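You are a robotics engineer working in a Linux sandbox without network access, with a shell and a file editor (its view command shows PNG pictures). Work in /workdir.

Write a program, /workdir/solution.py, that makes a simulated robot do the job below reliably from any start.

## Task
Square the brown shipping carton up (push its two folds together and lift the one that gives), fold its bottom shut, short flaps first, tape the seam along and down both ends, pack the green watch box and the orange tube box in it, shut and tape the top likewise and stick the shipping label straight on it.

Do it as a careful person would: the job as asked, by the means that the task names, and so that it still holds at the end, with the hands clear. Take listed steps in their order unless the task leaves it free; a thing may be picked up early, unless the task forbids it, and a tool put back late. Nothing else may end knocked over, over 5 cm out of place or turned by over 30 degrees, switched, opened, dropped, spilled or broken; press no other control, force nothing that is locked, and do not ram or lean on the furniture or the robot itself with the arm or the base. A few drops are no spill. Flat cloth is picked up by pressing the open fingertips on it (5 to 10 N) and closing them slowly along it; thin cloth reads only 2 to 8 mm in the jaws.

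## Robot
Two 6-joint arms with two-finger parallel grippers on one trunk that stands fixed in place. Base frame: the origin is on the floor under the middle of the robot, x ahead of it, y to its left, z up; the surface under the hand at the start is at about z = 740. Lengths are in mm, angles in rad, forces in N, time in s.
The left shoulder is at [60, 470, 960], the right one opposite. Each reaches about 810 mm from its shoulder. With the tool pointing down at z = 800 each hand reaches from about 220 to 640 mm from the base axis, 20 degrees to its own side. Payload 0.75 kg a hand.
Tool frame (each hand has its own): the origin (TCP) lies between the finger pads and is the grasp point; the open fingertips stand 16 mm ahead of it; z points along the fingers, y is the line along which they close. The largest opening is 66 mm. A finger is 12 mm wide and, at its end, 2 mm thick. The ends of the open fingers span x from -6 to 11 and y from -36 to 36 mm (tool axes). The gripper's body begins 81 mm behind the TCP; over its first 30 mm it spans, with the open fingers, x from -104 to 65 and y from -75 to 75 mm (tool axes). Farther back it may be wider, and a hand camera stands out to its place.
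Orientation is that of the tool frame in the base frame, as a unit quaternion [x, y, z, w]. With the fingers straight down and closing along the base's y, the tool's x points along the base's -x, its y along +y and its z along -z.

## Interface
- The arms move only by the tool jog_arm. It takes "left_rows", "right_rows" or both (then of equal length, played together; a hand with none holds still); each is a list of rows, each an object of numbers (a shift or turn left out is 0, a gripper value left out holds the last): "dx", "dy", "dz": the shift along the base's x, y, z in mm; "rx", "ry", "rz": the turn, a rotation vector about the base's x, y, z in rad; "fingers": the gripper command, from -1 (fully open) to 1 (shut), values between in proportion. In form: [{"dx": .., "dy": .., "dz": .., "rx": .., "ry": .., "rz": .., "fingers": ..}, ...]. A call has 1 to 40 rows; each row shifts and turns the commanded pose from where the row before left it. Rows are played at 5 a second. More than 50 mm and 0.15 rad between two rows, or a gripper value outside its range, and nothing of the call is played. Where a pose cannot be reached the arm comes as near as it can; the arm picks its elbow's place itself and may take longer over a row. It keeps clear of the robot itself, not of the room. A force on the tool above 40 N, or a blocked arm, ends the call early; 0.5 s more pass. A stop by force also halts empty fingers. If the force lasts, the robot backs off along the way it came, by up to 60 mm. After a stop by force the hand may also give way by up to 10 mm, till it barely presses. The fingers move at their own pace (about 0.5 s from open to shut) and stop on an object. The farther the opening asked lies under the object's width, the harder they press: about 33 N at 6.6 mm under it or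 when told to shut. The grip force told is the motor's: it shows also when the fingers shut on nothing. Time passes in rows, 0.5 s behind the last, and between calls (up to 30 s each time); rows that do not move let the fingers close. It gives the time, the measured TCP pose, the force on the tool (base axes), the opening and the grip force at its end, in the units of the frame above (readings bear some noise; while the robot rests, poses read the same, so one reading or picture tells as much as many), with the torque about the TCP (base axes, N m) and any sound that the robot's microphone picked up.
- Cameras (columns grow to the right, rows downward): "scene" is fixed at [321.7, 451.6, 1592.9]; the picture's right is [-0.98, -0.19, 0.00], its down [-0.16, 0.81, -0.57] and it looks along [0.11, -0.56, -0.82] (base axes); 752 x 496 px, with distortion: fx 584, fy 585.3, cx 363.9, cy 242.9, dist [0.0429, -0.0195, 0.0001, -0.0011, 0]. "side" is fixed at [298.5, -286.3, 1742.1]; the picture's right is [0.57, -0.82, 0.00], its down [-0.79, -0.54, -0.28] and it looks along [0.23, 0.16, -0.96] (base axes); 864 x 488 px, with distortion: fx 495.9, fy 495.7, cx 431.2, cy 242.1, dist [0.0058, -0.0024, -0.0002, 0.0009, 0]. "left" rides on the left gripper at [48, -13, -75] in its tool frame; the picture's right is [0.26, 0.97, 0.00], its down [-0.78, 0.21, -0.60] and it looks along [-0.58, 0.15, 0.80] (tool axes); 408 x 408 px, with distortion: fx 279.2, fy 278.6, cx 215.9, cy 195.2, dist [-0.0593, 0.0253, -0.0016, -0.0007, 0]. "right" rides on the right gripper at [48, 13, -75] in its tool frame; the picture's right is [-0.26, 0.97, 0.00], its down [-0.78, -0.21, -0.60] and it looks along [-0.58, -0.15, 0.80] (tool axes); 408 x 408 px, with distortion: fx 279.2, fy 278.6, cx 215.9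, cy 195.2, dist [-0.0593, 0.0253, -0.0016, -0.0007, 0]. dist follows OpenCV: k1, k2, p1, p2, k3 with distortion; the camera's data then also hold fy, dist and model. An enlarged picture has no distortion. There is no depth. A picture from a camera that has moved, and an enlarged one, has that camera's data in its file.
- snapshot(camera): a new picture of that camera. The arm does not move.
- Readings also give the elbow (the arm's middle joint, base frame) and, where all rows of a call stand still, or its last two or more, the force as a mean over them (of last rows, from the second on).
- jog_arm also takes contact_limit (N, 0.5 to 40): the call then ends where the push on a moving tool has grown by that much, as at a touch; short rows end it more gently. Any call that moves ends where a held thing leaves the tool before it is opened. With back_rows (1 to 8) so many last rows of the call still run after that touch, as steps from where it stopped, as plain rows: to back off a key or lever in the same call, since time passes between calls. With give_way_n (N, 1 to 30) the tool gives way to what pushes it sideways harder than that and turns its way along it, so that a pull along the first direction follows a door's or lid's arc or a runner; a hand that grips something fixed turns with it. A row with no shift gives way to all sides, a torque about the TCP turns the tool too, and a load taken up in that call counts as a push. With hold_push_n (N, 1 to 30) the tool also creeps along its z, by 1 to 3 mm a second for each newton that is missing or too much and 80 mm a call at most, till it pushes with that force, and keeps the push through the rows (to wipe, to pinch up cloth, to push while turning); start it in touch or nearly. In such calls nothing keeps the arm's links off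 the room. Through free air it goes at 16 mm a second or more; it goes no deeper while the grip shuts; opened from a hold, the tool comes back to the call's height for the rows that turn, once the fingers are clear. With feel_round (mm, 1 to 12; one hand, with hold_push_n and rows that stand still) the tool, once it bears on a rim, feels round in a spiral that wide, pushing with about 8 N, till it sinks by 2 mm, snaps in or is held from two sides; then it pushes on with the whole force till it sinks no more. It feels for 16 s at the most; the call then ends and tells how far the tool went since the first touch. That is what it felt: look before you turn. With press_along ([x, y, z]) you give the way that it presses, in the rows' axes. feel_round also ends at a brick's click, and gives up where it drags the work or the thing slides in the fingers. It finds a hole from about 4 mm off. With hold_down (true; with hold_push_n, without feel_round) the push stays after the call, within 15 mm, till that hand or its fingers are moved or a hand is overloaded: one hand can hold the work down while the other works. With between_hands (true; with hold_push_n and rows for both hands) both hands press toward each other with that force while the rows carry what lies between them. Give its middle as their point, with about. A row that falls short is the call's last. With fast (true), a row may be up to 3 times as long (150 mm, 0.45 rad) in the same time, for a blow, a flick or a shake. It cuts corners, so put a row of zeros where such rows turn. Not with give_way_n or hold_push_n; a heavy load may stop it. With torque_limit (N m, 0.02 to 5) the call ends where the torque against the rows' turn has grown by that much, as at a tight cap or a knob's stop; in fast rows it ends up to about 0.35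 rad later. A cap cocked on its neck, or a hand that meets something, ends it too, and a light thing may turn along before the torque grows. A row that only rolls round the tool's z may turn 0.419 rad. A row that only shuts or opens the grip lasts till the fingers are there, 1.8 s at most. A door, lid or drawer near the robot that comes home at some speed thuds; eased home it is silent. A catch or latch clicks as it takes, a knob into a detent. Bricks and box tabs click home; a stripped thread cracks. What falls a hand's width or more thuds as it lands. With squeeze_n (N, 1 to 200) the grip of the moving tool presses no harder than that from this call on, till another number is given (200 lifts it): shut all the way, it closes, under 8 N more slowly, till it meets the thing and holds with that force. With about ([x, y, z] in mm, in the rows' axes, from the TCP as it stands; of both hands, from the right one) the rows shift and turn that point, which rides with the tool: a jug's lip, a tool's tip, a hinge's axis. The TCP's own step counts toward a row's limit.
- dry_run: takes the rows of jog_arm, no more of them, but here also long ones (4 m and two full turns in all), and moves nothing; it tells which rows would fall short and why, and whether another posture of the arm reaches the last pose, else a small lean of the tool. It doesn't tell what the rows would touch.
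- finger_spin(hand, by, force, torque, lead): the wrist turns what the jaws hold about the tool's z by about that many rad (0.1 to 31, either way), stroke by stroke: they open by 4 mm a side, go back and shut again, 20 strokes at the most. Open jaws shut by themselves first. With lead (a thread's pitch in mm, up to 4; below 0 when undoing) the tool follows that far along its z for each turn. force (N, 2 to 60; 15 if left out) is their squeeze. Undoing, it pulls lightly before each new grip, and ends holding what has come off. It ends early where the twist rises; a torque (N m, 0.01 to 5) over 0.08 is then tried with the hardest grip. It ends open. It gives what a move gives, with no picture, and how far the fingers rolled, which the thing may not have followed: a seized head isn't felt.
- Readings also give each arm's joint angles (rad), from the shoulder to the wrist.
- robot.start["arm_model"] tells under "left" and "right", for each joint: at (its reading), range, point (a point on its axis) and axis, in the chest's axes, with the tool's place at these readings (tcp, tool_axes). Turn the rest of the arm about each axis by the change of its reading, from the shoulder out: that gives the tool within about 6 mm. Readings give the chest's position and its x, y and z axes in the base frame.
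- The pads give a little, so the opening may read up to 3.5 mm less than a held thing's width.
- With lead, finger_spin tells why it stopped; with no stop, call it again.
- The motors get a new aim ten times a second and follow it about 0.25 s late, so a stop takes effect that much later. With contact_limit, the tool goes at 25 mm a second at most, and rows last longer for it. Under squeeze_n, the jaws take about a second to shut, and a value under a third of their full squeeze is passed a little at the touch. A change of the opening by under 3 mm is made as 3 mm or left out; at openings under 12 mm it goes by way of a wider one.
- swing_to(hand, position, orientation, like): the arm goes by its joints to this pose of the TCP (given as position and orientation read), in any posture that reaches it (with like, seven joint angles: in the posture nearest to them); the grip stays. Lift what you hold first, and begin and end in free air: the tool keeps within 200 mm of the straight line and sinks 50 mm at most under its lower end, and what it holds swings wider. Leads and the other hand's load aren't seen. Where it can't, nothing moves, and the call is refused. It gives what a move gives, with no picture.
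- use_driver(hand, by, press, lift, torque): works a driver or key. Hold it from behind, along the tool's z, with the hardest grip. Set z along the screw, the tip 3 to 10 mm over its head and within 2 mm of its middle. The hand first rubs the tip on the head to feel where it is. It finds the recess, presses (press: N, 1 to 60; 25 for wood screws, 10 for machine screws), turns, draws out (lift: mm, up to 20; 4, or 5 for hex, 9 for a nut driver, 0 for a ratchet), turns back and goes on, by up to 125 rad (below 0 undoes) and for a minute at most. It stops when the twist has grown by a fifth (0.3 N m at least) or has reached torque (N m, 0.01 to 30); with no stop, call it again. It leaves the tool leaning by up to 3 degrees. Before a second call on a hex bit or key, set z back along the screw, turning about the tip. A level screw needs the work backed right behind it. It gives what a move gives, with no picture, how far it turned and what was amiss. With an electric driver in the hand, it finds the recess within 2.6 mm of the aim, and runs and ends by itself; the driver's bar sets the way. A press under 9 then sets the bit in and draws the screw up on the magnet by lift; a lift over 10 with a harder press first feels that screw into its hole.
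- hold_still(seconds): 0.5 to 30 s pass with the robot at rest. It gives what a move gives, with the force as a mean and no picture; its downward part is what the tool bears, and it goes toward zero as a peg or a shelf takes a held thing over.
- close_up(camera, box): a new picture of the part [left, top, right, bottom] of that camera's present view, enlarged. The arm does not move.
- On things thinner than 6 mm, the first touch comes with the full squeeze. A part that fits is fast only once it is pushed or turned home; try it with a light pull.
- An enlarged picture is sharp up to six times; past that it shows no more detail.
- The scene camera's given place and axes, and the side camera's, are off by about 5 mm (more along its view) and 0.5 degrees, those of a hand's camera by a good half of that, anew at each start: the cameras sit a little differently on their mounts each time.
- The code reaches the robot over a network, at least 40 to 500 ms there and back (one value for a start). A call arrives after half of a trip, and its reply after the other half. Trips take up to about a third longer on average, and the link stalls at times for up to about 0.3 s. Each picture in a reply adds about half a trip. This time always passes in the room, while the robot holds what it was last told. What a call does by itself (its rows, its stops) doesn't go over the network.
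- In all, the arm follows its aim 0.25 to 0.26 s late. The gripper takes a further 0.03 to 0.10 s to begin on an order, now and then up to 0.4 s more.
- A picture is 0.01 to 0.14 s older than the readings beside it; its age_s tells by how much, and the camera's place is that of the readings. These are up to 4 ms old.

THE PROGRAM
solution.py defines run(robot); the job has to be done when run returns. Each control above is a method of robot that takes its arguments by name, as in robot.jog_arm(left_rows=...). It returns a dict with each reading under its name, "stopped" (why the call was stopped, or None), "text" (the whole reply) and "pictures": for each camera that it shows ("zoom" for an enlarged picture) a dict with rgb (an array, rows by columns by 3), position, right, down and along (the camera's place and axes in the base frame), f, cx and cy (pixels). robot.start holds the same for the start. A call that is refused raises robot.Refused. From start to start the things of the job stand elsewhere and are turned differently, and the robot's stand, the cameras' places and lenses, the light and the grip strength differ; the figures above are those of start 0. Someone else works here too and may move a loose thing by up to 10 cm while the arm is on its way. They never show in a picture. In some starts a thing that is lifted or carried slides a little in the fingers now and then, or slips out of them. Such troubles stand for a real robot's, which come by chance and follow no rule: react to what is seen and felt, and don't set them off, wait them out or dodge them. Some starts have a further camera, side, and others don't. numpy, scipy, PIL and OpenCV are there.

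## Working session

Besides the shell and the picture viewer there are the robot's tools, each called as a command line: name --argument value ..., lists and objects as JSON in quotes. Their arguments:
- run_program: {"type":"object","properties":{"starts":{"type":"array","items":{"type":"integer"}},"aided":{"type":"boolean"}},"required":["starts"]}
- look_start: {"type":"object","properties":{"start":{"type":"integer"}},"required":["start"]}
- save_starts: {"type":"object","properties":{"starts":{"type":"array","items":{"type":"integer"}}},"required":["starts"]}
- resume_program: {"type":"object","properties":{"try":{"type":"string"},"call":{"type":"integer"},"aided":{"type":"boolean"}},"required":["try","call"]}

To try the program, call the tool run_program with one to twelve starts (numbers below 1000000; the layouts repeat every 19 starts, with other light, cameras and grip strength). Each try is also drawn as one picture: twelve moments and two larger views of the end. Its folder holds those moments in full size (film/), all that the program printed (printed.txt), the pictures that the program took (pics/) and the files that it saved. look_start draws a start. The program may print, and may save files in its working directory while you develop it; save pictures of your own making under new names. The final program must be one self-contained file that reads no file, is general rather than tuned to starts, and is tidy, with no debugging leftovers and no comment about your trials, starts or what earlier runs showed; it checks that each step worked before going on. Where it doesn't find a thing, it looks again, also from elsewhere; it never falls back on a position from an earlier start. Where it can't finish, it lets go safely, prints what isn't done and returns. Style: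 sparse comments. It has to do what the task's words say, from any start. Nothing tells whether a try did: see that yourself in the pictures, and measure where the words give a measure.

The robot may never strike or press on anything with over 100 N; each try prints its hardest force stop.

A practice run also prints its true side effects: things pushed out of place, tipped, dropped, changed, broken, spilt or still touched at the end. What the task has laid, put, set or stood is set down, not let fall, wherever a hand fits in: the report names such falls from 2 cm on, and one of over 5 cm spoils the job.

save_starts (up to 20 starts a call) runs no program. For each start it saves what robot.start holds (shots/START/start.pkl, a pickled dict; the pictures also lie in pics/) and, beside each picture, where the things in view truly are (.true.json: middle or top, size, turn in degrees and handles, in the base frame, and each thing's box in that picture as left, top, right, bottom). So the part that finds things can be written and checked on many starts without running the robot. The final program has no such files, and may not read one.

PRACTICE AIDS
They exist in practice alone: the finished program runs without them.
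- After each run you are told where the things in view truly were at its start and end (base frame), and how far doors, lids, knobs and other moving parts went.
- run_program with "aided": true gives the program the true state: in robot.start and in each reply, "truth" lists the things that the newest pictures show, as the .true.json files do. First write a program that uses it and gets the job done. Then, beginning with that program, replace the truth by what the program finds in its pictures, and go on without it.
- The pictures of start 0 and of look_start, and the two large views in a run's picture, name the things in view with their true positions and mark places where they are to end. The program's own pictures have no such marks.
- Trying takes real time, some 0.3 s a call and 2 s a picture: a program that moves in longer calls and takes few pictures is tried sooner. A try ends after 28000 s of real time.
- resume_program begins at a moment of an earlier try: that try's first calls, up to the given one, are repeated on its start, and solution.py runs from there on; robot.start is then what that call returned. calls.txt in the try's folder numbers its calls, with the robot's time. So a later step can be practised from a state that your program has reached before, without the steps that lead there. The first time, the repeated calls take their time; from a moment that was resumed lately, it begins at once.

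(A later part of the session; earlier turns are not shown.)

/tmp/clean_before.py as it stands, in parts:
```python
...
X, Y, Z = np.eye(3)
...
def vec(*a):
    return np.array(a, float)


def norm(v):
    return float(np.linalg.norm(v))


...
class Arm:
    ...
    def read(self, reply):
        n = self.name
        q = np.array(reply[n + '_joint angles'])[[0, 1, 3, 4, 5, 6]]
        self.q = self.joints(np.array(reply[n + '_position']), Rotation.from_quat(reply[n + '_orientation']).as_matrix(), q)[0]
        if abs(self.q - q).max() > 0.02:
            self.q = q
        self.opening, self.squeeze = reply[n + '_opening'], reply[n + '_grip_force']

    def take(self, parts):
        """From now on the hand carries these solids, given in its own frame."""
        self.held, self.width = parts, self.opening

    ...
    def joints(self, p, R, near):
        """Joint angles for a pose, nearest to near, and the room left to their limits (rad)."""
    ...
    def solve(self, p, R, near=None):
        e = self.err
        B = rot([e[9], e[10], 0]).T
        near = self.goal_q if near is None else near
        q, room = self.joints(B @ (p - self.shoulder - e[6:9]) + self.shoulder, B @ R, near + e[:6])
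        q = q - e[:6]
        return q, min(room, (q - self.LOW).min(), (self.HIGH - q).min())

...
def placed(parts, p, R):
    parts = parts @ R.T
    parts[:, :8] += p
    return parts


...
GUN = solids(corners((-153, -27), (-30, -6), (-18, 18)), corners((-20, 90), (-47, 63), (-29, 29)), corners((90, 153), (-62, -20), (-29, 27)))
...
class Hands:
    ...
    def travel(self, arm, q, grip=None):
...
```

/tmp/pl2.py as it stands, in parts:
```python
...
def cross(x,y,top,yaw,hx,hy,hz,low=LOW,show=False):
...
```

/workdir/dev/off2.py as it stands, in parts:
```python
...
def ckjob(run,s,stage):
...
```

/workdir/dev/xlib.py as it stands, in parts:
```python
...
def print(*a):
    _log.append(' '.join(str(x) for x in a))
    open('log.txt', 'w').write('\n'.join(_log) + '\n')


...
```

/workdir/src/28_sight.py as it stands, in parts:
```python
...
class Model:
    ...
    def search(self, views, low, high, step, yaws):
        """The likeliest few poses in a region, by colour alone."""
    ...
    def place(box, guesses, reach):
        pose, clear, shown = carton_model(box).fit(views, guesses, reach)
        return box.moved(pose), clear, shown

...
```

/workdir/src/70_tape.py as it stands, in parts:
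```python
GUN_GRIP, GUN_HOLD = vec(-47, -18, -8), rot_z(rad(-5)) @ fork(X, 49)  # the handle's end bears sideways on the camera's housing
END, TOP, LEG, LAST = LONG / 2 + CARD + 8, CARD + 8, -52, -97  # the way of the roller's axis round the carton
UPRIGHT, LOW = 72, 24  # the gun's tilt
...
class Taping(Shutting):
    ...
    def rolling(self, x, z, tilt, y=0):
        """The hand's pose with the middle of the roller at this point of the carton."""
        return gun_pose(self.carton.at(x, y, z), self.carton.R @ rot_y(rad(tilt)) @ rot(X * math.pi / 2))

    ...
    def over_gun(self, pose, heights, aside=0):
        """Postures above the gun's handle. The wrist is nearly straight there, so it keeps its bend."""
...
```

```bash
cd /workdir && grep -vE "jog_arm$|snapshot$|close_up$" runs/096_start117/calls.txt | head; ls runs/096_start117/film runs/095_start104 | head -60; cat src/20_body.py; cat dev/off2.py | head -60
```

```text
352 606.1 s swing_to
374 643.2 s swing_to
385 665.4 s swing_to
407 704.7 s swing_to
440 751.9 s swing_to
459 779.6 s swing_to
496 830.5 s swing_to
523 878.9 s swing_to
542 921.6 s swing_to
545 932.4 s swing_to
runs/095_start104:
calls.txt
ck00.pkl
ck01.pkl
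ck02.pkl
ck03.pkl
ck04.pkl
ck05.pkl
ck06.pkl
ck07.pkl
ck08.pkl
ck09.pkl
ck10.pkl
ck11.pkl
ck12.pkl
ck13.pkl
d001_flat.pkl
d002_leaflet.pkl
d003_flat.pkl
d004_gun.pkl
d005_label.pkl
d006_green.pkl
d007_orange.pkl
d008_board.pkl
d009_leaflet.pkl
d010_flat.pkl
d011_flap.pkl
d012_flat.pkl
d013_flat.pkl
d014_flat.pkl
d015_flat.pkl
d016_flap.pkl
d017_flat.pkl
d018_carton.pkl
d019_carton.pkl
d020_carton.pkl
d021_carton.pkl
d022_carton.pkl
d023_carton.pkl
d024_carton.pkl
d025_carton.pkl
d026_carton.pkl
d027_carton.pkl
d028_carton.pkl
d029_carton.pkl
d030_carton.pkl
d031_carton.pkl
d032_gun.pkl
d033_gun.pkl
d034_carton.pkl
d035_gun.pkl
d036_gun.pkl
d037_gun.pkl
d038_carton.pkl
d039_carton.pkl
d040_carton.pkl
d041_carton.pkl
d042_green.pkl
d043_carton.pkl
d044_carton.pkl


def corners(*ranges):
    return np.array(list(itertools.product(*ranges)), float)


def solids(*shapes):
    """Convex solids, each as its eight corners and its three axes."""
    return np.array([np.vstack([points, np.eye(3)]) for points in shapes]).reshape(-1, 11, 3)


def placed(parts, p, R):
    parts = parts @ R.T
    parts[:, :8] += p
    return parts


def block(centre, R, size):
    return placed(solids(corners(*np.outer(size, (-0.5, 0.5)))), centre, R)


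def above(parts, z):
    parts = parts.copy()
    parts[:, :8, 2] = np.maximum(parts[:, :8, 2], z)
    return parts


def gaps(A, B, far=60.0):
    """The distance, or a little less, from each solid of A to the nearest of B; below 0 they overlap."""
    low_a, high_a, low_b, high_b = A[:, None, :8].min(2), A[:, None, :8].max(2), B[:, :8].min(1), B[:, :8].max(1)
    rough = np.minimum(far, np.linalg.norm(np.maximum(0, np.maximum(low_a - high_b, low_b - high_a)), axis=-1))
    i, j = np.nonzero(rough < far)
    if len(i):
        a, b = A[i], B[j]
        across = np.cross(a[:, 8:, None], b[:, None, 8:]).reshape(-1, 9, 3) + 1e-7
        axes = np.concatenate([a[:, 8:], b[:, 8:], across / np.linalg.norm(across, axis=-1, keepdims=True)], 1)
        pa, pb = axes @ a[:, :8].transpose(0, 2, 1), axes @ b[:, :8].transpose(0, 2, 1)
        apart = np.maximum(pa.min(2) - pb.max(2), pb.min(2) - pa.max(2)).max(1)
        rough[i, j] = np.where(rough[i, j] > 0, np.maximum(apart, rough[i, j]), apart)
    return np.minimum(far, rough.min(1, initial=far))


FINGER_CUTS = [corners((-w, w), (0, t), (z,)) for z, w, t in ((16, 6, 2), (-8, 14, 17), (-32, 22, 32), (-81, 32, 38))]
FINGER = [np.vstack(pair) for pair in zip(FINGER_CUTS, FINGER_CUTS[1:])]
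FINGERS = 2 * len(FINGER)


@functools.lru_cache(None)
def hand_solids(name, opening):
    """The fingers and the gripper's body in the tool frame."""
    side = 1 if name == 'left' else -1
    return solids(*[(piece + opening / 2 * Y) * (1, s, 1) for piece in FINGER for s in (1, -1)],
                  corners((-33, 33), (-75, 75), (-128, -81)), corners((33, 65), (-13 * side - 16, -13 * side + 16), (-111, -79)),
                  corners((-104, -33), (-30, 30), (-111, -85)), corners((-118, -33), (-30, 30), (-145, -111)),
                  corners((-35, 35), (-40, 40), (-228, -128)))


def arm_solids(arm, q=None, opening=None):
    """The hand, what it holds, the forearm and the upper arm."""
    q = arm.q if q is None else q
    elbow, wrist = arm.chain(q + arm.err[:6])[2:]
    side = rot_z(q[0] * arm.sign[0])[:, 1]
    hand = np.concatenate([hand_solids(arm.name, round(arm.opening if opening is None else opening)), arm.held])
    links = [block((a + b) / 2, frame(b - a, side), (w, w, norm(b - a) + 50)) for a, b, w in ((elbow, wrist, 80), (arm.shoulder, elbow, 120))]
    return np.concatenate([placed(hand, *arm.place(q))] + links)


TRUNK = solids(corners((-300, 160), (-700, 700), (0, 845)),
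               *[corners((-45, 165), (y - 105, y + 105), (0, 1000)) for y in (-470, 470)])


def clearance(arm, qs, things, opening=None, skip=0):
    """For each posture, the arm's distance from the things and its hand's from the trunk; skip leaves out the foremost solids."""
    parts = np.array([arm_solids(arm, q, gap) for q, gap in zip(qs, np.broadcast_to(opening, len(qs)))])
    return np.minimum(gaps(parts[:, skip:].reshape(-1, 11, 3), things).reshape(len(qs), -1).min(1),
                      gaps(parts[:, :-2].reshape(-1, 11, 3), TRUNK).reshape(len(qs), -1).min(1) - 10)


def find_way(arm, q0, q1, things, opening, margin):
    """Postures that lead from q0 to q1 clear of the things, or None."""
    weight = vec(500, 450, 350, 130, 200, 90)
    ends = np.minimum(margin, clearance(arm, [q0, q1], things, opening)) - 3

    def free(a, b):
        qs = a + np.linspace(0, 1, int(norm((b - a) * weight) / 22) + 3)[1:-1, None] * (b - a)
        need = np.minimum(*[end + margin / 190 * np.linalg.norm((qs - q) * weight, axis=1) for end, q in zip(ends, (q0, q1))])
        return (clearance(arm, qs, things, opening) >= np.minimum(margin, need)).all()

    if free(q0, q1):
        return [q1]
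    nodes, rng = [], np.random.default_rng(margin)
    low, high = arm.LOW + vec(0.1, 0.1, 0.5, 0.1, 2.15 if min(q0[4], q1[4]) > 0 else 0.1, 0.1), arm.HIGH - 0.1
    for q in (q0, q1):
        p, R = arm.place(q)
        home = unit((arm.shoulder - p) * (1, 1, 0))
        for d in (60 * Z, 140 * Z, 240 * Z, -70 * R[:, 2], 90 * (Z - R[:, 2]), 90 * (Z + home), 190 * (Z + home), 120 * home):
            node, room = arm.solve(p + d, R, q)
            nodes += [node] * int(room > 0.02)
    for spread in (0.15, 0.35, 0.7):
        mix = rng.uniform(0, 1, (40, 1))
        nodes += list(np.clip(q0 + mix * (q1 - q0) + rng.normal(0, spread, (40, 6)) - (0, spread, 0, 0, 0, 0), low, high))
        nodes = [q for q, gap in zip(nodes, clearance(arm, nodes, things, opening)) if gap > min(margin, ends.min() + 10)]
        points = np.array([q0, q1] + nodes)
        cost = np.linalg.norm((points[:, None] - points) * weight, axis=2) + 60
        cost[0, 1] = cost[1, 0] = 0
        known = set()
        for _ in range(150):
            before = dijkstra(cost, indices=1, return_predecessors=True)[1]
            if before[0] < 0:
                break
            way = [0]
            while way[-1] != 1:
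                way.append(before[way[-1]])
            for i, j in zip(way, way[1:]):
                if (i, j) not in known and not free(points[i], points[j]):
                    cost[i, j] = cost[j, i] = 0
                    break
                known.add((i, j))
            else:
                return list(points[way[1:]])
    return None


def paint(cam, parts, margin=0):
    """The pixels that these solids cover."""
    mask = np.zeros(cam.rgb.shape[:2], np.uint8)
    for P in parts[:, :8]:
        depth = (P - cam.pos) @ cam.R[:, 2] - 12
        if depth.max() > 0:
            A, B, a, b = P[depth > 0], P[depth <= 0], depth[depth > 0], depth[depth <= 0]
            t = (a[:, None] / (a[:, None] - b))[..., None]
            P = np.vstack([A, (A[:, None] + t * (B - A[:, None])).reshape(-1, 3)])
            c = (P - cam.pos) @ cam.R
            uv = c[:, :2] / c[:, 2:] * np.diag(cam.K)[:2] + cam.K[:2, 2]
            cv2.fillConvexPoly(mask, cv2.convexHull(np.round(uv).astype(np.int32)), 1)
    return cv2.dilate(mask, np.ones((2 * margin + 1,) * 2)) > 0
import json,glob,pickle,sys,os
exec(''.join(open(f).read() for f in sorted(glob.glob('/workdir/src/[0-8]*.py'))))
from PIL import Image
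np.set_printoptions(precision=1, suppress=True, linewidth=200)
def rundir(n=None,s=None):
    return sorted(glob.glob('/workdir/runs/'+('' if n is None else '%03d'%n)+'*'+('' if s is None else 'start%d'%s)))[-1]
def loadpic(path):
    d=json.load(open(path[:-4]+'.json')); d['rgb']=np.array(Image.open(path).convert('RGB')); return d
def load(n,k,s=None):
    return Camera(loadpic(sorted(glob.glob(rundir(n,s)+'/pics/%03d_*.png'%k))[0]))
def rect(cam,o,ex,ey,xr,yr,s=3,grid=20,g=0.7):
    xs=np.arange(xr[0],xr[1],1/s); ys=np.arange(yr[1],yr[0],-1/s)
    P=np.asarray(o,float)+xs[None,:,None]*np.asarray(ex,float)+ys[:,None,None]*np.asarray(ey,float)
    uv=cam.project(P).astype(np.float32)
    im=cv2.remap(cam.rgb,uv[...,0],uv[...,1],cv2.INTER_LINEAR)
    im=(255*(im/255.)**g).astype(np.uint8)
    if grid:
        o2=im.copy()
        for x in range(int(np.ceil(xr[0]/grid)*grid),int(xr[1]),grid):
            c=int((x-xr[0])*s); cv2.line(o2,(c,0),(c,im.shape[0]),(0,255,255),1); cv2.putText(im,str(x),(c+1,10),0,0.33,(0,0,255))
        for y in range(int(np.ceil(yr[0]/grid)*grid),int(yr[1]),grid):
            c=int((yr[1]-y)*s); cv2.line(o2,(0,c),(im.shape[1],c),(0,255,255),1); cv2.putText(im,str(y),(1,c-2),0,0.33,(0,0,255))
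        im=cv2.addWeighted(im,0.75,o2,0.25,0)
    return im
def save(im,n='a'): Image.fromarray(im).save('/workdir/v/%s.png'%n)
def tile(ims,cols,W,H=None):
    H=H or int(W*0.66); out=np.zeros((H*((len(ims)+cols-1)//cols),W*cols,3),np.uint8)
    for k,a in enumerate(ims):
        s=min(W/a.shape[1],H/a.shape[0]); a=cv2.resize(a,(int(a.shape[1]*s),int(a.shape[0]*s)),interpolation=cv2.INTER_AREA)
        out[(k//cols)*H:(k//cols)*H+a.shape[0],(k%cols)*W:(k%cols)*W+a.shape[1]]=a
    return out
def outline(im,mask,col=(0,255,255)):
    im=np.ascontiguousarray(im); cv2.drawContours(im,cv2.findContours(mask.astype(np.uint8),cv2.RETR_LIST,cv2.CHAIN_APPROX_NONE)[0],-1,col,1); return im
def start(s): return pickle.load(open('/workdir/shots/%d/start.pkl'%s,'rb'))
def truth(s):
    T={}
    for f in glob.glob('/workdir/shots/%d/pics/*.true.json'%s):
        for t in json.load(open(f))['things']: T[t['name'].replace('brown shipping ','')]=t
    return T
class Stub:
    def __init__(self,s): self.start=start(s)
def undump(path):
    d=pickle.load(open(path,'rb')); V=[]
    for v in d['views']:
        cam=Camera.__new__(Camera); cam.__dict__.update(v['cam']); cam.rgb=np.ascontiguousarray(cv2.imdecode(v['png'],1)[...,::-1])
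        V.append(View(cam,np.unpackbits(v['free'])[:cam.rgb.shape[0]*cam.rgb.shape[1]].reshape(cam.rgb.shape[:2]),v['grey']))
    d['views']=V; return d
def dots(im,cam,P,col=(0,255,255),r=1):
    for u in cam.project(P): cv2.circle(im,(int(round(u[0]*4)),int(round(u[1]*4))),int(4*r),col,-1,cv2.LINE_AA,2)
def crop(im,cam,P,pad=15):
    u=cam.project(P); a=np.maximum(0,u.min(0)-pad).astype(int); b=(u.max(0)+pad).astype(int); c=im[a[1]:b[1],a[0]:b[0]]
    return c if c.size else im
def ckjob(run,s,stage):
    import zlib
    d=pickle.loads(zlib.decompress(open(rundir(run,s)+'/ck%02d.pkl'%stage,'rb').read())); job=Job(Stub(s if s<38 else s%19)); rig=job.rig
    def thaw(v):
        if isinstance(v,tuple) and v and isinstance(v[0],str):
            if v[0]=='Carton': return Carton(**v[1])
            if v[0]=='Arm': return rig.arms[v[1]]
            if v[0]=='Camera':
```

```bash
cd /workdir && cat > dev/gunway.py <<'E'
exec(open('dev/off2.py').read())
run,s=int(sys.argv[1]),int(sys.argv[2])
job=ckjob(run,s,4); right=job.right; rig=job.rig; box=job.carton
right.take(placed(GUN, -GUN_HOLD.T @ GUN_GRIP, GUN_HOLD.T)); right.opening=22; right.width=22
job.things.pop('gun',None)
rows=[]
def play(joints,*a,**k):
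    for q in joints[right]: rows.append(('r',q)); right.goal_q=q; right.q=q
def swing(arm,q): rows.append(('s',q)); right.goal_q=q; right.q=q
rig.play=play; rig.swing=swing
def report(title):
    print(title); last=None
    for i,(k,q) in enumerate(rows):
        p,R=right.place(q); G=R@GUN_HOLD.T; g=-Z@G
        M=np.cross(vec(10,0,0)-GUN_GRIP,g*4)/1000
        c=p+G@(vec(10,0,0)-GUN_GRIP)
        if i%2==0: print(k,i+1,np.round(p),'g in gun',np.round(g,2).tolist(),'M',np.round(M,2).tolist(),'g in tool',np.round(-Z@R,2).tolist(),'v',0 if last is None else round(norm(c-last)*5))
        last=c
    rows.clear()
p,R=job.rolling(-152,45,LOW)
right.goal_q=right.q=right.solve(p,R,vec(0.8,0.3,1.5,1,-1,1.5))[0]
print(right.goal_q, job.gun_home)
way=job.over_gun(job.gun_home,(130,110))
job.travel(right,way[0]); report('back')
job.travel(right, right.solve(*job.rolling(END + 28, LEG - 10, 74, 2), vec(0.8, 0.3, 1.5, 1, 1, 1.5))[0]); report('there')
E
python3 dev/gunway.py 95 104
```

```text
[ 2.  -0.4  2.4  1.6 -1.   0.8] [ 450.2 -486.4    0.1]
back
r 1 [ 103. -112. 1089.] g in gun [0.32, -0.95, 0.02] M [0.03, 0.01, -0.24] g in tool [-0.32, -0.92, 0.25] v 0
r 3 [ 170. -108. 1117.] g in gun [0.13, -0.99, 0.04] M [0.03, -0.01, -0.24] g in tool [-0.19, -0.98, 0.11] v 188
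r 5 [ 233. -118. 1142.] g in gun [-0.08, -1.0, 0.02] M [0.03, -0.01, -0.22] g in tool [-0.02, -1.0, -0.01] v 175
r 7 [ 293. -140. 1161.] g in gun [-0.27, -0.96, -0.03] M [0.03, -0.0, -0.2] g in tool [0.16, -0.98, -0.1] v 161
r 9 [ 347. -173. 1175.] g in gun [-0.46, -0.88, -0.11] M [0.02, 0.01, -0.17] g in tool [0.36, -0.92, -0.16] v 150
r 11 [ 385. -208. 1139.] g in gun [-0.55, -0.79, -0.28] M [0.01, 0.05, -0.14] g in tool [0.54, -0.83, -0.1] v 137
r 13 [ 416. -249. 1102.] g in gun [-0.61, -0.66, -0.44] M [-0.01, 0.08, -0.11] g in tool [0.7, -0.71, -0.03] v 144
r 15 [ 438. -295. 1063.] g in gun [-0.63, -0.52, -0.58] M [-0.02, 0.11, -0.07] g in tool [0.82, -0.57, 0.05] v 151
r 17 [ 450. -345. 1023.] g in gun [-0.61, -0.37, -0.7] M [-0.04, 0.14, -0.04] g in tool [0.89, -0.42, 0.15] v 156
r 19 [ 451. -396.  984.] g in gun [-0.56, -0.22, -0.8] M [-0.05, 0.16, -0.01] g in tool [0.93, -0.27, 0.25] v 159
r 21 [ 440. -445.  945.] g in gun [-0.47, -0.08, -0.88] M [-0.06, 0.18, 0.02] g in tool [0.93, -0.12, 0.36] v 160
r 23 [ 419. -489.  908.] g in gun [-0.37, 0.03, -0.93] M [-0.07, 0.2, 0.03] g in tool [0.89, -0.0, 0.46] v 157
there
r 1 [ 429. -506.  899.] g in gun [-0.32, -0.01, -0.95] M [-0.07, 0.21, 0.02] g in tool [0.86, -0.04, 0.5] v 0
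r 3 [ 477. -495.  915.] g in gun [-0.33, -0.2, -0.92] M [-0.06, 0.2, -0.02] g in tool [0.84, -0.23, 0.49] v 128
r 5 [ 520. -473.  934.] g in gun [-0.3, -0.41, -0.86] M [-0.05, 0.19, -0.07] g in tool [0.77, -0.43, 0.48] v 120
r 7 [ 560. -442.  954.] g in gun [-0.22, -0.6, -0.76] M [-0.04, 0.17, -0.12] g in tool [0.63, -0.62, 0.46] v 117
r 9 [ 499. -405.  885.] g in gun [0.34, -0.48, -0.81] M [-0.04, 0.2, -0.13] g in tool [0.24, -0.45, 0.86] v 123
r 11 [ 523. -354.  907.] g in gun [0.47, -0.56, -0.68] M [-0.03, 0.17, -0.16] g in tool [0.06, -0.52, 0.85] v 137
r 13 [ 538. -297.  932.] g in gun [0.6, -0.59, -0.54] M [-0.02, 0.14, -0.18] g in tool [-0.14, -0.53, 0.83] v 153
r 15 [ 543. -235.  961.] g in gun [0.74, -0.56, -0.38] M [-0.01, 0.11, -0.18] g in tool [-0.34, -0.49, 0.8] v 169
r 17 [ 536. -173.  994.] g in gun [0.85, -0.47, -0.22] M [-0.0, 0.08, -0.17] g in tool [-0.53, -0.4, 0.75] v 183
r 19 [ 517. -114. 1031.] g in gun [0.93, -0.35, -0.07] M [0.01, 0.05, -0.15] g in tool [-0.68, -0.27, 0.68] v 193
```

```bash
cd /workdir && python3 - <<'E'
import re,glob,numpy as np
for tag in ('astride','nip 0.3','nip 1.0','nipped'):
    rows=[]
    for f in sorted(glob.glob('runs/0[89]*/log.txt')):
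        for l in open(f):
            if l.startswith(tag+' '):
                m=re.search(r'R \[([^\]]*)\] \[([^\]]*)\].*op \S+ (\S+) \[([^\]]*)\].*skew \S+ \[([^\]]*)\]',l)
                if m:
                    R=np.array(m[1].split(),float); up=np.array(m[5].split(),float); c=np.array(m[4].split(),float)
                    rows.append((abs(R[0]),R[2],up[0] if R[0]>0 else up[2],c[2]>900))
    r=np.array(rows)
    for b in (1,0):
        s=r[r[:,3]==b]; print(tag,'bottom' if b else 'top',len(s),'x',np.percentile(s[:,0],[0,10,50,90,100]),'z',np.percentile(s[:,1],[0,50,100]),'flap',np.percentile(s[:,2],[0,50,100]))
E
grep -h "^creased" runs/09[57]*/log.txt | sed -E 's/.*skew \S+ //' | head -12; grep -h -B1 "choose right straddle" runs/095*/log.txt | grep -v choose | cut -c1-150 | head -12
```

```text
astride bottom 86 x [76. 81. 83. 85. 86.] z [-43. -36. -33.] flap [120. 124. 127.]
astride top 75 x [80. 81. 83. 85. 87.] z [-39. -36. -32.] flap [119. 123. 126.]
nip 0.3 bottom 86 x [82. 84. 85. 86. 88.] z [-42. -39. -35.] flap [127. 131. 134.]
nip 0.3 top 75 x [82. 84. 85. 86. 88.] z [-43. -38. -35.] flap [128. 131. 136.]
nip 1.0 bottom 86 x [ 99.  100.5 102.  104.  106. ] z [-43. -40. -35.] flap [162. 167. 169.]
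nip 1.0 top 75 x [ 99.  101.  102.  103.6 105. ] z [-44. -39. -35.] flap [162. 166. 172.]
nipped bottom 86 x [75. 76. 78. 82. 84.] z [-46.  48.  56.] flap [ 92.   98.5 127. ]
nipped top 75 x [82. 84. 86. 88. 89.] z [40. 48. 54.] flap [85. 88. 94.]
[ 68  -1   0 -44] [0 1 0 0]
[ 86  -1  67 -44] [0 1 0 1]
[ 87  21  90 -44] [ 0 -1  0  2]
[  0 -32   0 -35] [90 90 90 90]
[ 65 -32   0 -35] [90 90 90 90]
[ 86 -32  64 -35] [90 90 90 90]
[ 66  -1   0 -40] [0 1 0 0]
[ 87  -1  66 -40] [0 0 0 1]
[ 87  17  89 -40] [0 0 0 2]
[  0 -33   0 -35] [90 90 90 90]
[ 63 -33   0 -35] [90 90 90 90]
[ 94 -32  61 -35] [90 90 90 90]
seen       t=248 R [-70 -43 232] [1 2 1] op 0.0 65.9 [383 -88 922] yaw -1 tilt 0 skew 3 [ 68  -1   0 -44] [0 1 0 0]
--
seen       t=308 R [-102   -7  199] [ 0  1 -1] op 0.0 65.5 [384 -91 922] yaw -1 tilt 0 skew 3 [ 86  -1  67 -44] [0 1 0 1]
--
seen       t=829 R [-90 -67 204] [ 1  1 -1] op 46.0 65.5 [368 -98 848] yaw -0 tilt 0 skew -1 [ 65 -32   0 -35] [90 90 90 90]
--
seen       t=876 R [-122   47  223] [ 0  2 -1] op 46.0 65.9 [366 -97 848] yaw -0 tilt 0 skew -1 [ 86 -32  64 -35] [90 90 90 90]
--
seen       t=450 R [  36 -140  197] [ 1  1 -1] op 0.0 66.0 [ 370 -117  922] yaw -7 tilt 0 skew 3 [ 66  -1   0 -40] [0 1 0 0]
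--
seen       t=510 R [ 72 -83 233] [ 1  0 -2] op 0.0 66.0 [ 372 -122  922] yaw -6 tilt 0 skew 3 [ 87  -1  66 -40] [0 0 0 1]
--
```

```bash
cd /workdir && python3 - <<'E'
def show(run,t0,t1):
    L=[l.split() for l in open('runs/%s/calls.txt'%run)]
    T=[(int(l[0]),float(l[1]),l[3]) for l in L]
    print(run,' '.join('%d:%s%.1f'%(n,k[0] if k!='jog_arm' else '',t-T[i-1][1]) for i,(n,t,k) in enumerate(T) if t0<=t<=t1))
show('097_start114',474,500); show('097_start114',1003,1030)
import re
L=[l.split() for l in open('runs/096_start114/calls.txt')]
sw=[(l[0],l[1]) for l in L if l[3]=='swing_to']; print(sw, L[-1])
E
grep -E "^(==|taped|gun)" runs/097_start114/log.txt | cut -c1-60
```

```text
097_start114 344:1.3 345:s0.0 346:1.3 347:s0.1 348:2.5 349:5.2 350:1.7 351:0.8 352:2.2 353:1.8 354:2.8 355:2.5 356:1.6
097_start114 742:1.3 743:s0.0 744:1.4 745:s0.0 746:2.5 747:4.8 748:1.8 749:0.8 750:2.5 751:0.9 752:2.8 753:2.5 754:1.6 755:3.0 756:1.3
[('167', '271.2'), ('193', '302.7'), ('373', '552.7'), ('391', '572.7'), ('434', '616.3'), ('462', '658.0'), ('487', '702.4'), ('490', '713.0'), ('501', '734.0'), ('504', '743.3'), ('766', '1072.8'), ('782', '1092.0'), ('826', '1135.6'), ('853', '1176.9')] ['907', '1261.3', 's', 'jog_arm']
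== 0 find the things t=0 calls 0 cpu 0
== 1 square the carton t=92 calls 48 cpu 9
== 2 fold the far short flap of the bottom t=219 calls 126 c
== 3 fold the near short flap of the bottom t=270 calls 165 
== 4 fold the long flaps of the bottom and tape them t=320 c
gun        t=415 L [ -5 -13   4] [ 0  2 10] op 0.0 22.2 [ 40
taped      t=478 L [ 8 50  4] [ 1  0 16] R [-148   10   49] 
gun down   t=488 L [ 8 50  4] [ 1  0 15] op 0.0 21.8 [ 405 -
== 5 turn the carton over t=509 calls 363 cpu 33
== 6 open its top t=591 calls 401 cpu 35
== 7 pack the green box t=624 calls 424 cpu 37
== 8 pack the orange box t=714 calls 497 cpu 46
== 9 fold the far short flap of the top t=771 calls 541 cpu 
== 10 fold the near short flap of the top t=836 calls 595 cp
== 11 fold the long flaps of the top and tape them t=884 cal
gun        t=943 L [ -3 -18   4] [-2  6 12] op 0.0 22.2 [401
taped      t=1007 L [ 8 51  3] [ 3 -2 14] R [-149   20   46]
gun down   t=1017 L [ 8 51  3] [ 3 -4 12] op 0.0 21.8 [400 -
== 12 stick the label on t=1039 calls 765 cpu 66
== 13 put the tape gun back and clear the hands t=1108 calls
== end t=1114 calls 817 cpu 68
```

```bash
cd /workdir && python3 - <<'E'
def show(run,t0,t1):
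    L=[l.split() for l in open('runs/%s/calls.txt'%run)]
    T=[(int(l[0]),float(l[1]),l[3]) for l in L]
    print(run,' '.join('%d:%s%.1f'%(n,k[0] if k!='jog_arm' else '',t-T[i-1][1]) for i,(n,t,k) in enumerate(T) if t0<=t<=t1))
show('096_start114',625,665); show('096_start114',1145,1185)
E
```

```text
096_start114 443:1.3 444:s0.0 445:1.3 446:s0.1 447:1.3 448:s0.0 449:1.3 450:s0.1 451:2.6 452:4.8 453:1.8 454:0.7 455:2.6 456:1.9 457:2.9 458:2.6 459:1.6 460:3.0 461:2.1 462:s1.4 463:3.8 464:c0.0 465:c0.2 466:s0.1
096_start114 836:1.3 837:s0.0 838:1.4 839:s0.0 840:1.4 841:s0.0 842:2.5 843:4.8 844:2.0 845:0.8 846:2.5 847:1.8 848:2.7 849:2.6 850:1.6 851:3.0 852:2.5 853:s1.4 854:4.2 855:c0.1 856:c0.1 857:s0.2
```

```bash
cd /workdir && cat src/60_square.py
```

```text
PINCH_AT, PINCH_DEPTH = 25.0, 40.0


def on_raised_flap(pose, x, r, angle):
    return on_table(pose, np.stack(np.broadcast_arrays(x, -53 - r * math.cos(rad(angle)), 10.5 + r * math.sin(rad(angle))), -1))


class Squaring(Surveying):
    def flat_gap(self, poses):
        things = np.concatenate([s for name, s in self.things.items() if name not in ('flat', 'table')] + [TRUNK])
        flats = np.concatenate([block(on_table(pose, 15 * Z), rot_z(pose[2]), (SPAN, 258, 30)) for pose in poses])
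        return min(gaps(flats, things).min(), min(pose[0] for pose in poses) - self.edge - 90)

    def drag(self, goal):
        """Open fingertips carry the flat carton along; rubbing round in small circles lets it turn with them."""
        rig, right, pose = self.rig, self.right, self.poses['flat']
        turn, right.tip = wrap(goal[2] - pose[2]), TIP

        def path(via, end, turn, ts):
            return np.column_stack([np.interp(ts, (0, 0.25, 0.75, 1), c) for c in zip(pose[:2], via, via, end)] + [pose[2] + turn * ts])

        via = (pose + goal)[:2] / 2
        ts = np.linspace(0.12, 0.88, 4 + int(abs(turn) / 0.25))
        via = via + max(grid((-90, 90), (-90, 90), 0, 15)[:, :2],
                        key=lambda d: min(36, self.flat_gap(path(via + d, goal[:2], turn, ts))) - 0.1 * norm(d))
        end, turn = (goal[:2], 1.1 * turn) if abs(turn) < 1.1 else (via, math.copysign(1, turn))
        loops = math.ceil(abs(turn) / 0.3 - 0.2)
        ts = np.linspace(0, 1, 10 * loops + 11)
        circles = (np.array([rot_z(2 * math.pi * (loops + 1) * t)[:, 0] for t in ts])
                   * np.interp(ts, (0, 0.15, 0.9, 1), (0, 32, 32, 0))[:, None] * (loops > 0))
        poses = path(via, end, turn, ts)

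        def rub(x, heading):
            way = [with_point(TIP, on_table(p, vec(x, 0, 12)) + c, fork(rot_z(p[2] + rad(heading))[:, 0], 90)) for p, c in zip(poses, circles)]
            return [(way[0][0] + 70 * Z, way[0][1])] + way

        _, way, q = self.choose(right, rub, [(x, h) for x in (0, 40, -40) for h in (90, 0, 180, 270)],
                                self.around(right, ('flat', 'table')), opening=66, enough=12)
        self.travel(right, q, OPEN)
        self.still_there('flat')
        rig.move({right: [(way[1][0] + 8 * Z, None)]})
        rig.settle(right)
        rig.move({right: way[1:2]}, loads={right: -9 * Z}, rest=2)
        rig.move({right: way[2:]}, step=22, rest=1)
        for _ in range(2):
            rig.move({right: [(None, None)]}, loads={right: right.more([X, Y], 14)}, rest=2)
        rig.move({right: [(right.pose[0] + 5 * Z, None)]}, loads={right: 0 * Z}, step=2)
        self.leave(right, 80 * Z)
        self.lay('flat', poses[-1])
        self.find('flat', right, 1, 430)

    def raising(self, pose, pick):
        """The ways to hold the flat carton down, to lever its flap up and to pinch that."""
        left, right = self.left, self.right
        ex, ey = rot_z(pose[2])[:, :2].T

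        def hold(x, pitch, turn):
            return [with_point(vec(6, 0, 16), on_table(pose, vec(x, -20, z)), fork(rot_z(turn) @ ex, pitch)) for z in (60, 10)]

        def lever(pitch):
            return [with_point(vec(0, -33, 16), on_table(pose, vec(48, y, z)), chisel(ey, pitch)) for y, z in ((-138, 60), (-138, 4.5), (-50, 75))]

        yield pick(right, lever, [(48,), (52,)], self.around(right, ('flat', 'table', 'arm')), opening=66, skip=FINGERS, enough=12)
        yield pick(left, hold, [(x, p, t) for x in (-95, -135) for t in (0.2, 0.4, 0, 0.55, -0.2) for p in (46, 52)],
                   self.around(left, ('flat', 'arm')), opening=66, skip=FINGERS, enough=12)

    def bring_flat(self, plans, spare=0):
        """Slides the flat carton to where these plans leave the hands room."""
        def room(pose, need):
            least = self.flat_gap([pose]) + 5 + spare * (pose is self.poses['flat'])
            for plan in plans(pose, self.best) if least > need else ():
                least = min(least, plan[0] + spare)
                if least <= need:
                    break
            return least

        for need in [4] * 4 + [2.2] * 5:
            pose = self.poses['flat']
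            if room(pose, need) > need:
                return
            places = corners(range(410, 501, 15), range(-320, -100, 15), np.radians([-105, -98, -91, -84, -60, -52]))
            best = 0, None
            for place in sorted(places, key=lambda p: norm(p[:2] - pose[:2]) + 100 * abs(wrap(p[2] - pose[2])) + 200 * (p[2] > -1.3)):
                least = 99
                for d in ((0, 0, 0), (-8, 0, 0.05), (8, -8, -0.05), (0, 8, 0.05)):
                    least = min(least, room(place + d, best[0] + 0.5)) if least > best[0] + 0.5 else 0
                best = max(best, (least, place), key=lambda b: b[0] - 0.5 * (b[1] is place))
                if best[0] > 7:
                    break
            self.planned(best)
            if best[1] is None:
                break
            self.drag(best[1])
        raise Trouble('the flat carton could not be brought within reach')

    def planned(self, what):
        pass

    def raise_flap(self):
        """The left hand holds the flat carton down while the right levers the upper long flap up."""
        rig, left, right, pose = self.rig, self.left, self.right, self.poses['flat']
        ex, ey = rot_z(pose[2])[:, :2].T
        left.tip, right.tip = vec(6, 0, 16), vec(0, -33, 16)

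        def W(*P):
            return on_table(pose, vec(*P))

        (_, way, q), (_, held, q_held) = self.raising(pose, self.choose)
        self.travel(right, q, OPEN)
        self.travel(left, q_held, OPEN)
        self.still_there('flat')
        R = way[0][1]
        rig.move({left: [(held[1][0] + 10 * Z, None)], right: [way[1]]})
        rig.settle(left, right)
        rig.move({left: [held[1]], right: [with_point(right.tip, W(48, -137, 4.5), R)]}, loads={left: -22 * Z})
        self.note('held')
        rig.move({right: [with_point(right.tip, W(48, -123, 4.5), R)]}, step=5)
        self.note('under')
        for a in (6, 14, 24, 36, 48, 60, 72, 84, 90):
            c, s = math.cos(rad(a)), math.sin(rad(a))
            edge, n = W(48, -53 - FLAP * c, 8.7 + FLAP * s), ey * s + Z * c
            push = min(9, max(right.more(n) @ n, min(1, a / 22) * 6)) * n
            steady = left.more([X, Y], 10) - (push - right.load) * (0.5, 0.5, 0)
            rig.move({right: [with_point(right.tip, edge + R[:, 2] * (8 + a / 12), R)], left: [(None, None)]},
                     loads={right: push, left: steady}, step=6)
            self.note('lever %d %s %s' % (a, np.round(push), np.round(right.lag)))
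        rig.move({right: [with_point(right.tip, W(48, y, z), R) for y, z in ((-90, 58), (-130, 75))], left: [(None, None)]},
                 loads={right: 0 * Z, left: -15 * Z}, step=12)
        self.note('off')
        rig.move({left: [(left.pose[0] + 4 * Z, None), held[0], (held[0][0] + 70 * Z - 70 * ex, None)]}, loads={left: 0 * Z})
        self.park(left)

    def see_raised_flap(self):
        pose, scores = self.find('flat', self.right, 1, 400), {}
        for angle in range(0, 80, 2):
            rim = on_raised_flap(pose, np.array([-27, -27, 177, 177]), np.array([25, FLAP, FLAP, 25]), angle)
            E = lines(zip(rim, rim[1:]))
            scores[angle] = sum(((clear - 0.1) * free).mean() for clear, free in (view.contrast(E[:, :3], E[:, 3:]) for view in self.seen))
        down, up = (max((a for a in scores if (a >= 20) == raised), key=scores.get) for raised in (False, True))
        return up if up > 20 and scores[up] > 0.68 * scores[down] else down

    def bending(self, pose, flip):
        """The way to bend the pinched flap further, if it has come up too little."""
        return [(on_raised_flap(pose, PINCH_AT, PINCH_DEPTH, a), chisel(rot_z(pose[2])[:, 1], a, flip))
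                for a in (60, 76, 92, 76, 60, 44) if self.raised < 38]

    def pinching(self, pose, pick):
        before, at = (on_raised_flap(pose, PINCH_AT, r, max(self.raised, 34)) for r in (101, PINCH_DEPTH))

        def carry(flip, steeper):
            R = chisel(rot_z(pose[2])[:, 1], max(42, self.raised) + steeper, flip)
            return [(before, R), (at, R), *self.bending(pose, flip), (at + 130 * Z, R)] + self.righting(flip)

        yield pick(self.right, carry, [(f, s) for s in (0, 7) for f in (1, -1)],
                   self.around(self.right, ('flat', 'table', 'arm')), opening=40, skip=FINGERS, enough=4)

    def pinch_flap(self):
        rig, right, pose = self.rig, self.right, self.poses['flat']
        right.tip = np.zeros(3)
        (self.flip, _), way, q = next(self.pinching(pose, functools.partial(self.choose, least=-8)))
        self.travel(right, q, -0.2)
        self.still_there('flat')
        rig.settle(right)
        rig.move({right: way[1:2]}, step=10)
        rig.go(right, grip=SHUT, rest=4)
        self.note('pinched')
        if right.opening < 1:
            raise Trouble('the flap was missed')
        right.take(solids())
        if self.bending(pose, self.flip):
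            rig.move({right: self.bending(pose, self.flip)}, loads={right: [-6 * Z] * 4 + [0 * Z] * 2}, turn=0.07)
            self.note('pinched')

    def standing(self):
        x, y, yaw = self.place
        return Carton(vec(x, y, TABLE + FLAP + HEIGHT), rot_z(yaw), 0, (0, 0, 0, -self.spring))

    def righting(self, flip):
        """The hand's poses from holding the carton aloft, its walls hanging, to holding it upright over its place."""
        self.flip = flip
        p0, p1 = vec(370, -110, 1050), self.pinch_pose(self.standing(), self.spring)[0] * (1, 1, 0) + 1050 * Z
        return [(p0 + t * (p1 - p0) + math.sin(math.pi * t) * vec(-35, -35, 35),
                 rot_z(t * (self.place[2] - math.pi / 2)) @ rot_y(t * rad(168 - 2 * self.spring)) @ chisel(X, self.spring, flip))
                for t in np.linspace(0, 1, 6)]

    def pinched(self, pose, angle, skew):
        """The carton as it hangs from its right long flap, bent outward by angle."""
        model = Carton(np.zeros(3), np.eye(3), skew, (0, 0, 0, -angle))
        p, R = self.pinch_pose(model, angle)
        turn = pose[1] @ R.T
        return model.but(p=pose[0] - turn @ p, R=turn)

    def pinch_pose(self, carton, angle):
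        P, normal = carton.on_flap(RIGHT, -angle, PINCH_DEPTH, SHORT / 2 - PINCH_AT, CARD / 2)
        return P, frame(carton.on_flap(RIGHT, -angle, 0, 0, 0)[0] - carton.on_flap(RIGHT, -angle, 1, 0, 0)[0], self.flip * normal)

    def open_walls(self):
        """The carton hangs from its flap; the left hand pushes the short wall round and past square."""
        rig, left, right = self.rig, self.left, self.right
        self.things.pop('flat', None)
        self.poses.pop('flat', None)
        aloft = self.righting(self.flip)[0]
        rig.move({right: [(right.goal[0] + 130 * Z, None), aloft]}, step=20)
        rig.settle(right)
        hanging = self.pinched(right.pose, self.spring - 14, 0)
        ex, ey, _ = hanging.R.T
        fold = hanging.at(LONG / 2, -SHORT / 2, -14)
        self.carton = self.pinched(right.pose, self.spring - 14, 60)
        left.tip = TIP
        bend = 152

        def at(angle, off=0.0, turn=0.0, flip=1):
            c, s = math.cos(rad(angle)), math.sin(rad(angle))
            normal = s * ex - c * ey
            return with_point(TIP, fold + 105 * (c * ex + s * ey) + (7 + off) * normal, fork(rot_z(turn) @ -Y, 58 - 0.44 * angle, flip)), normal

        def push(turn, flip):
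            return [at(20, 50, turn, flip)[0]] + [at(a, 0, turn, flip)[0] for a in (20, 55, 90, bend)]

        option, _, q = self.choose(left, push, [(t, f) for f in (1, -1) for t in (0, 0.25, -0.2)], self.around(left, ('carton',)), opening=0)
        self.travel(left, q, SHUT)
        angles = np.linspace(20, bend, 10)
        rig.move({left: [at(a, 0, *option)[0] for a in angles]}, loads={left: [-at(a)[1] * (0.5 + a / 55) for a in angles]}, step=12, rest=2)
        self.note('bent')
        rig.move({left: [at(a, 0, *option)[0] for a in (130, 110, 90)] + [at(85, 50, *option)[0]]}, loads={left: 0 * Z}, step=15)
        self.note('released')
        self.carton = self.pinched(right.pose, self.spring - 14, 0)
        self.park(left)

    def stand_up(self):
        rig, right = self.rig, self.right
        self.carton, standing = None, self.standing()
        p, R = self.pinch_pose(standing, self.spring + 12)
        rig.move({right: self.righting(self.flip)[1:]}, turn=0.12)
        rig.settle(right)
        self.note('upright')
        rig.move({right: [(p + 45 * Z, R)]})
        rig.move({right: [(p + 15 * Z, R), self.pinch_pose(standing, self.spring)]}, loads={right: [0 * Z, -5 * Z]}, step=8, turn=0.05, rest=2)
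        self.note('down')
        right.let_go()
        rig.move({right: [(right.pose[0], None)]}, loads={right: 0 * Z}, rest=1)
        rig.go(right, grip=-0.2, rest=3)
        rig.shift(right, -75 * right.goal[1][:, 2], step=20)
        self.carton = standing.but(R=rot_z(standing.yaw + 0.08), skew=8)

    def shift_carton(self, place):
        """Takes the standing carton by its right long flap and slides it to place."""
        rig, right, box = self.rig, self.right, self.carton
        right.tip = np.zeros(3)
        goal = box.moved(place)

        def slide(x, flip):
            def pose(carton, r):
                P, normal = carton.on_flap(RIGHT, box.upper[RIGHT], r, x, CARD / 2)
                return P, frame(carton.on_flap(RIGHT, box.upper[RIGHT], r - 1, x, CARD / 2)[0] - P, flip * normal)
            return [pose(box, 108), pose(box, 48), pose(goal, 48), pose(goal, 108)]

        _, way, q = self.choose(right, slide, [(x, f) for x in (0, -30, 30) for f in (1, -1)], self.around(right, ('carton',)), opening=40)
        self.travel(right, q, -0.2)
        self.carton_still_there()
        rig.move({right: way[1:2]}, step=15)
        rig.go(right, grip=SHUT, rest=4)
        rig.move({right: [(way[2][0] + 2 * Z, way[2][1])]}, step=10, turn=0.07)
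        rig.settle(right, within=2)
        rig.go(right, grip=-0.2, rest=3)
        rig.move({right: way[3:]}, step=20)
        self.carton = goal

    def clasp(self, way_for, across):
        """Both hands press their open fingertips on the long walls, lift the carton, carry it along their ways and set it down."""
        rig, left, right = self.rig, self.left, self.right
        ways = {}
        for arm in (left, right):
            arm.tip = TIP
            _, ways[arm], q = self.choose(arm, way_for, [(arm.side,)], self.around(arm, ('carton', 'bulk', 'arm')), opening=66)
            self.travel(arm, q, OPEN)
        if self.carton:
            self.carton_still_there()
        rig.settle(left, right)

        def part(i, j, squeeze, **options):
            rig.move({arm: way[i:j] for arm, way in ways.items()}, loads={left: -squeeze * across, right: squeeze * across}, **options)

        part(1, 2, 0, step=8)
        part(1, 2, 10, rest=3)
        self.note('squeezed')
        part(2, -2, 10, step=12)
        self.note('over')
        part(-2, -1, 10, step=5, rest=2)
        self.note('down')
        part(-2, -1, 0, rest=3)
        part(-1, None, 0, step=10)

    def carry_carton(self, place):
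        box, goal = self.carton, self.carton.moved(place)

        def carry(side):
            return [with_point(TIP, at.at(0, side * (SHORT / 2 + CARD + off), up - 22), fork(-side * at.R[:, 1], 12))
                    for at, up, off in ((box, 0, 32), (box, 0, 1), (box, 8, 1), (goal, 8, 1), (goal, 0, 1), (goal, 0, 32))]

        self.clasp(carry, box.R[:, 1])
        self.carton = goal
        self.park(self.left)

    def bring_carton(self, place, within=8):
        within = min(within, 10) if self.retries else within
        for _ in range(2):
            shut, off = self.carton.upper[RIGHT] > 30, self.carton.pose - place
            if norm(off * (1, 1, 70)) < within + 6 * shut and abs(off[2]) < max(0.13, within / 190):
                break
            (self.carry_carton if shut else self.shift_carton)(place)
            self.see_carton(self.right)
            within *= 2

    def choose_place(self):
        """Where the carton is to stand: in reach of both hands and clear of the other things."""
        things, x = np.concatenate([s for name, s in self.things.items() if name not in ('table', 'flat')]), max(self.edge + 114, 370)
        y = max(range(-95, -181, -5), key=lambda y: min(35, gaps(block(vec(x, y, TABLE + 50), np.eye(3), (217, 157, 90)), things)[0]))
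        self.place = vec(x, y, 0)

    def square(self):
        if self.carton is None:
            self.choose_place()
            self.raised = self.see_raised_flap()
            for _ in range(2):
                if self.raised < 24:
                    self.bring_flat(self.raising)
                    self.raise_flap()
                    self.raised = self.see_raised_flap()
            if self.raised < 24:
                raise Trouble('the flap did not come up')
            self.spring = 44 if self.raised < 38 else self.raised
            self.bring_flat(self.pinching, 11)
            self.pinch_flap()
            self.open_walls()
            self.stand_up()
        self.see_carton(self.right)
```

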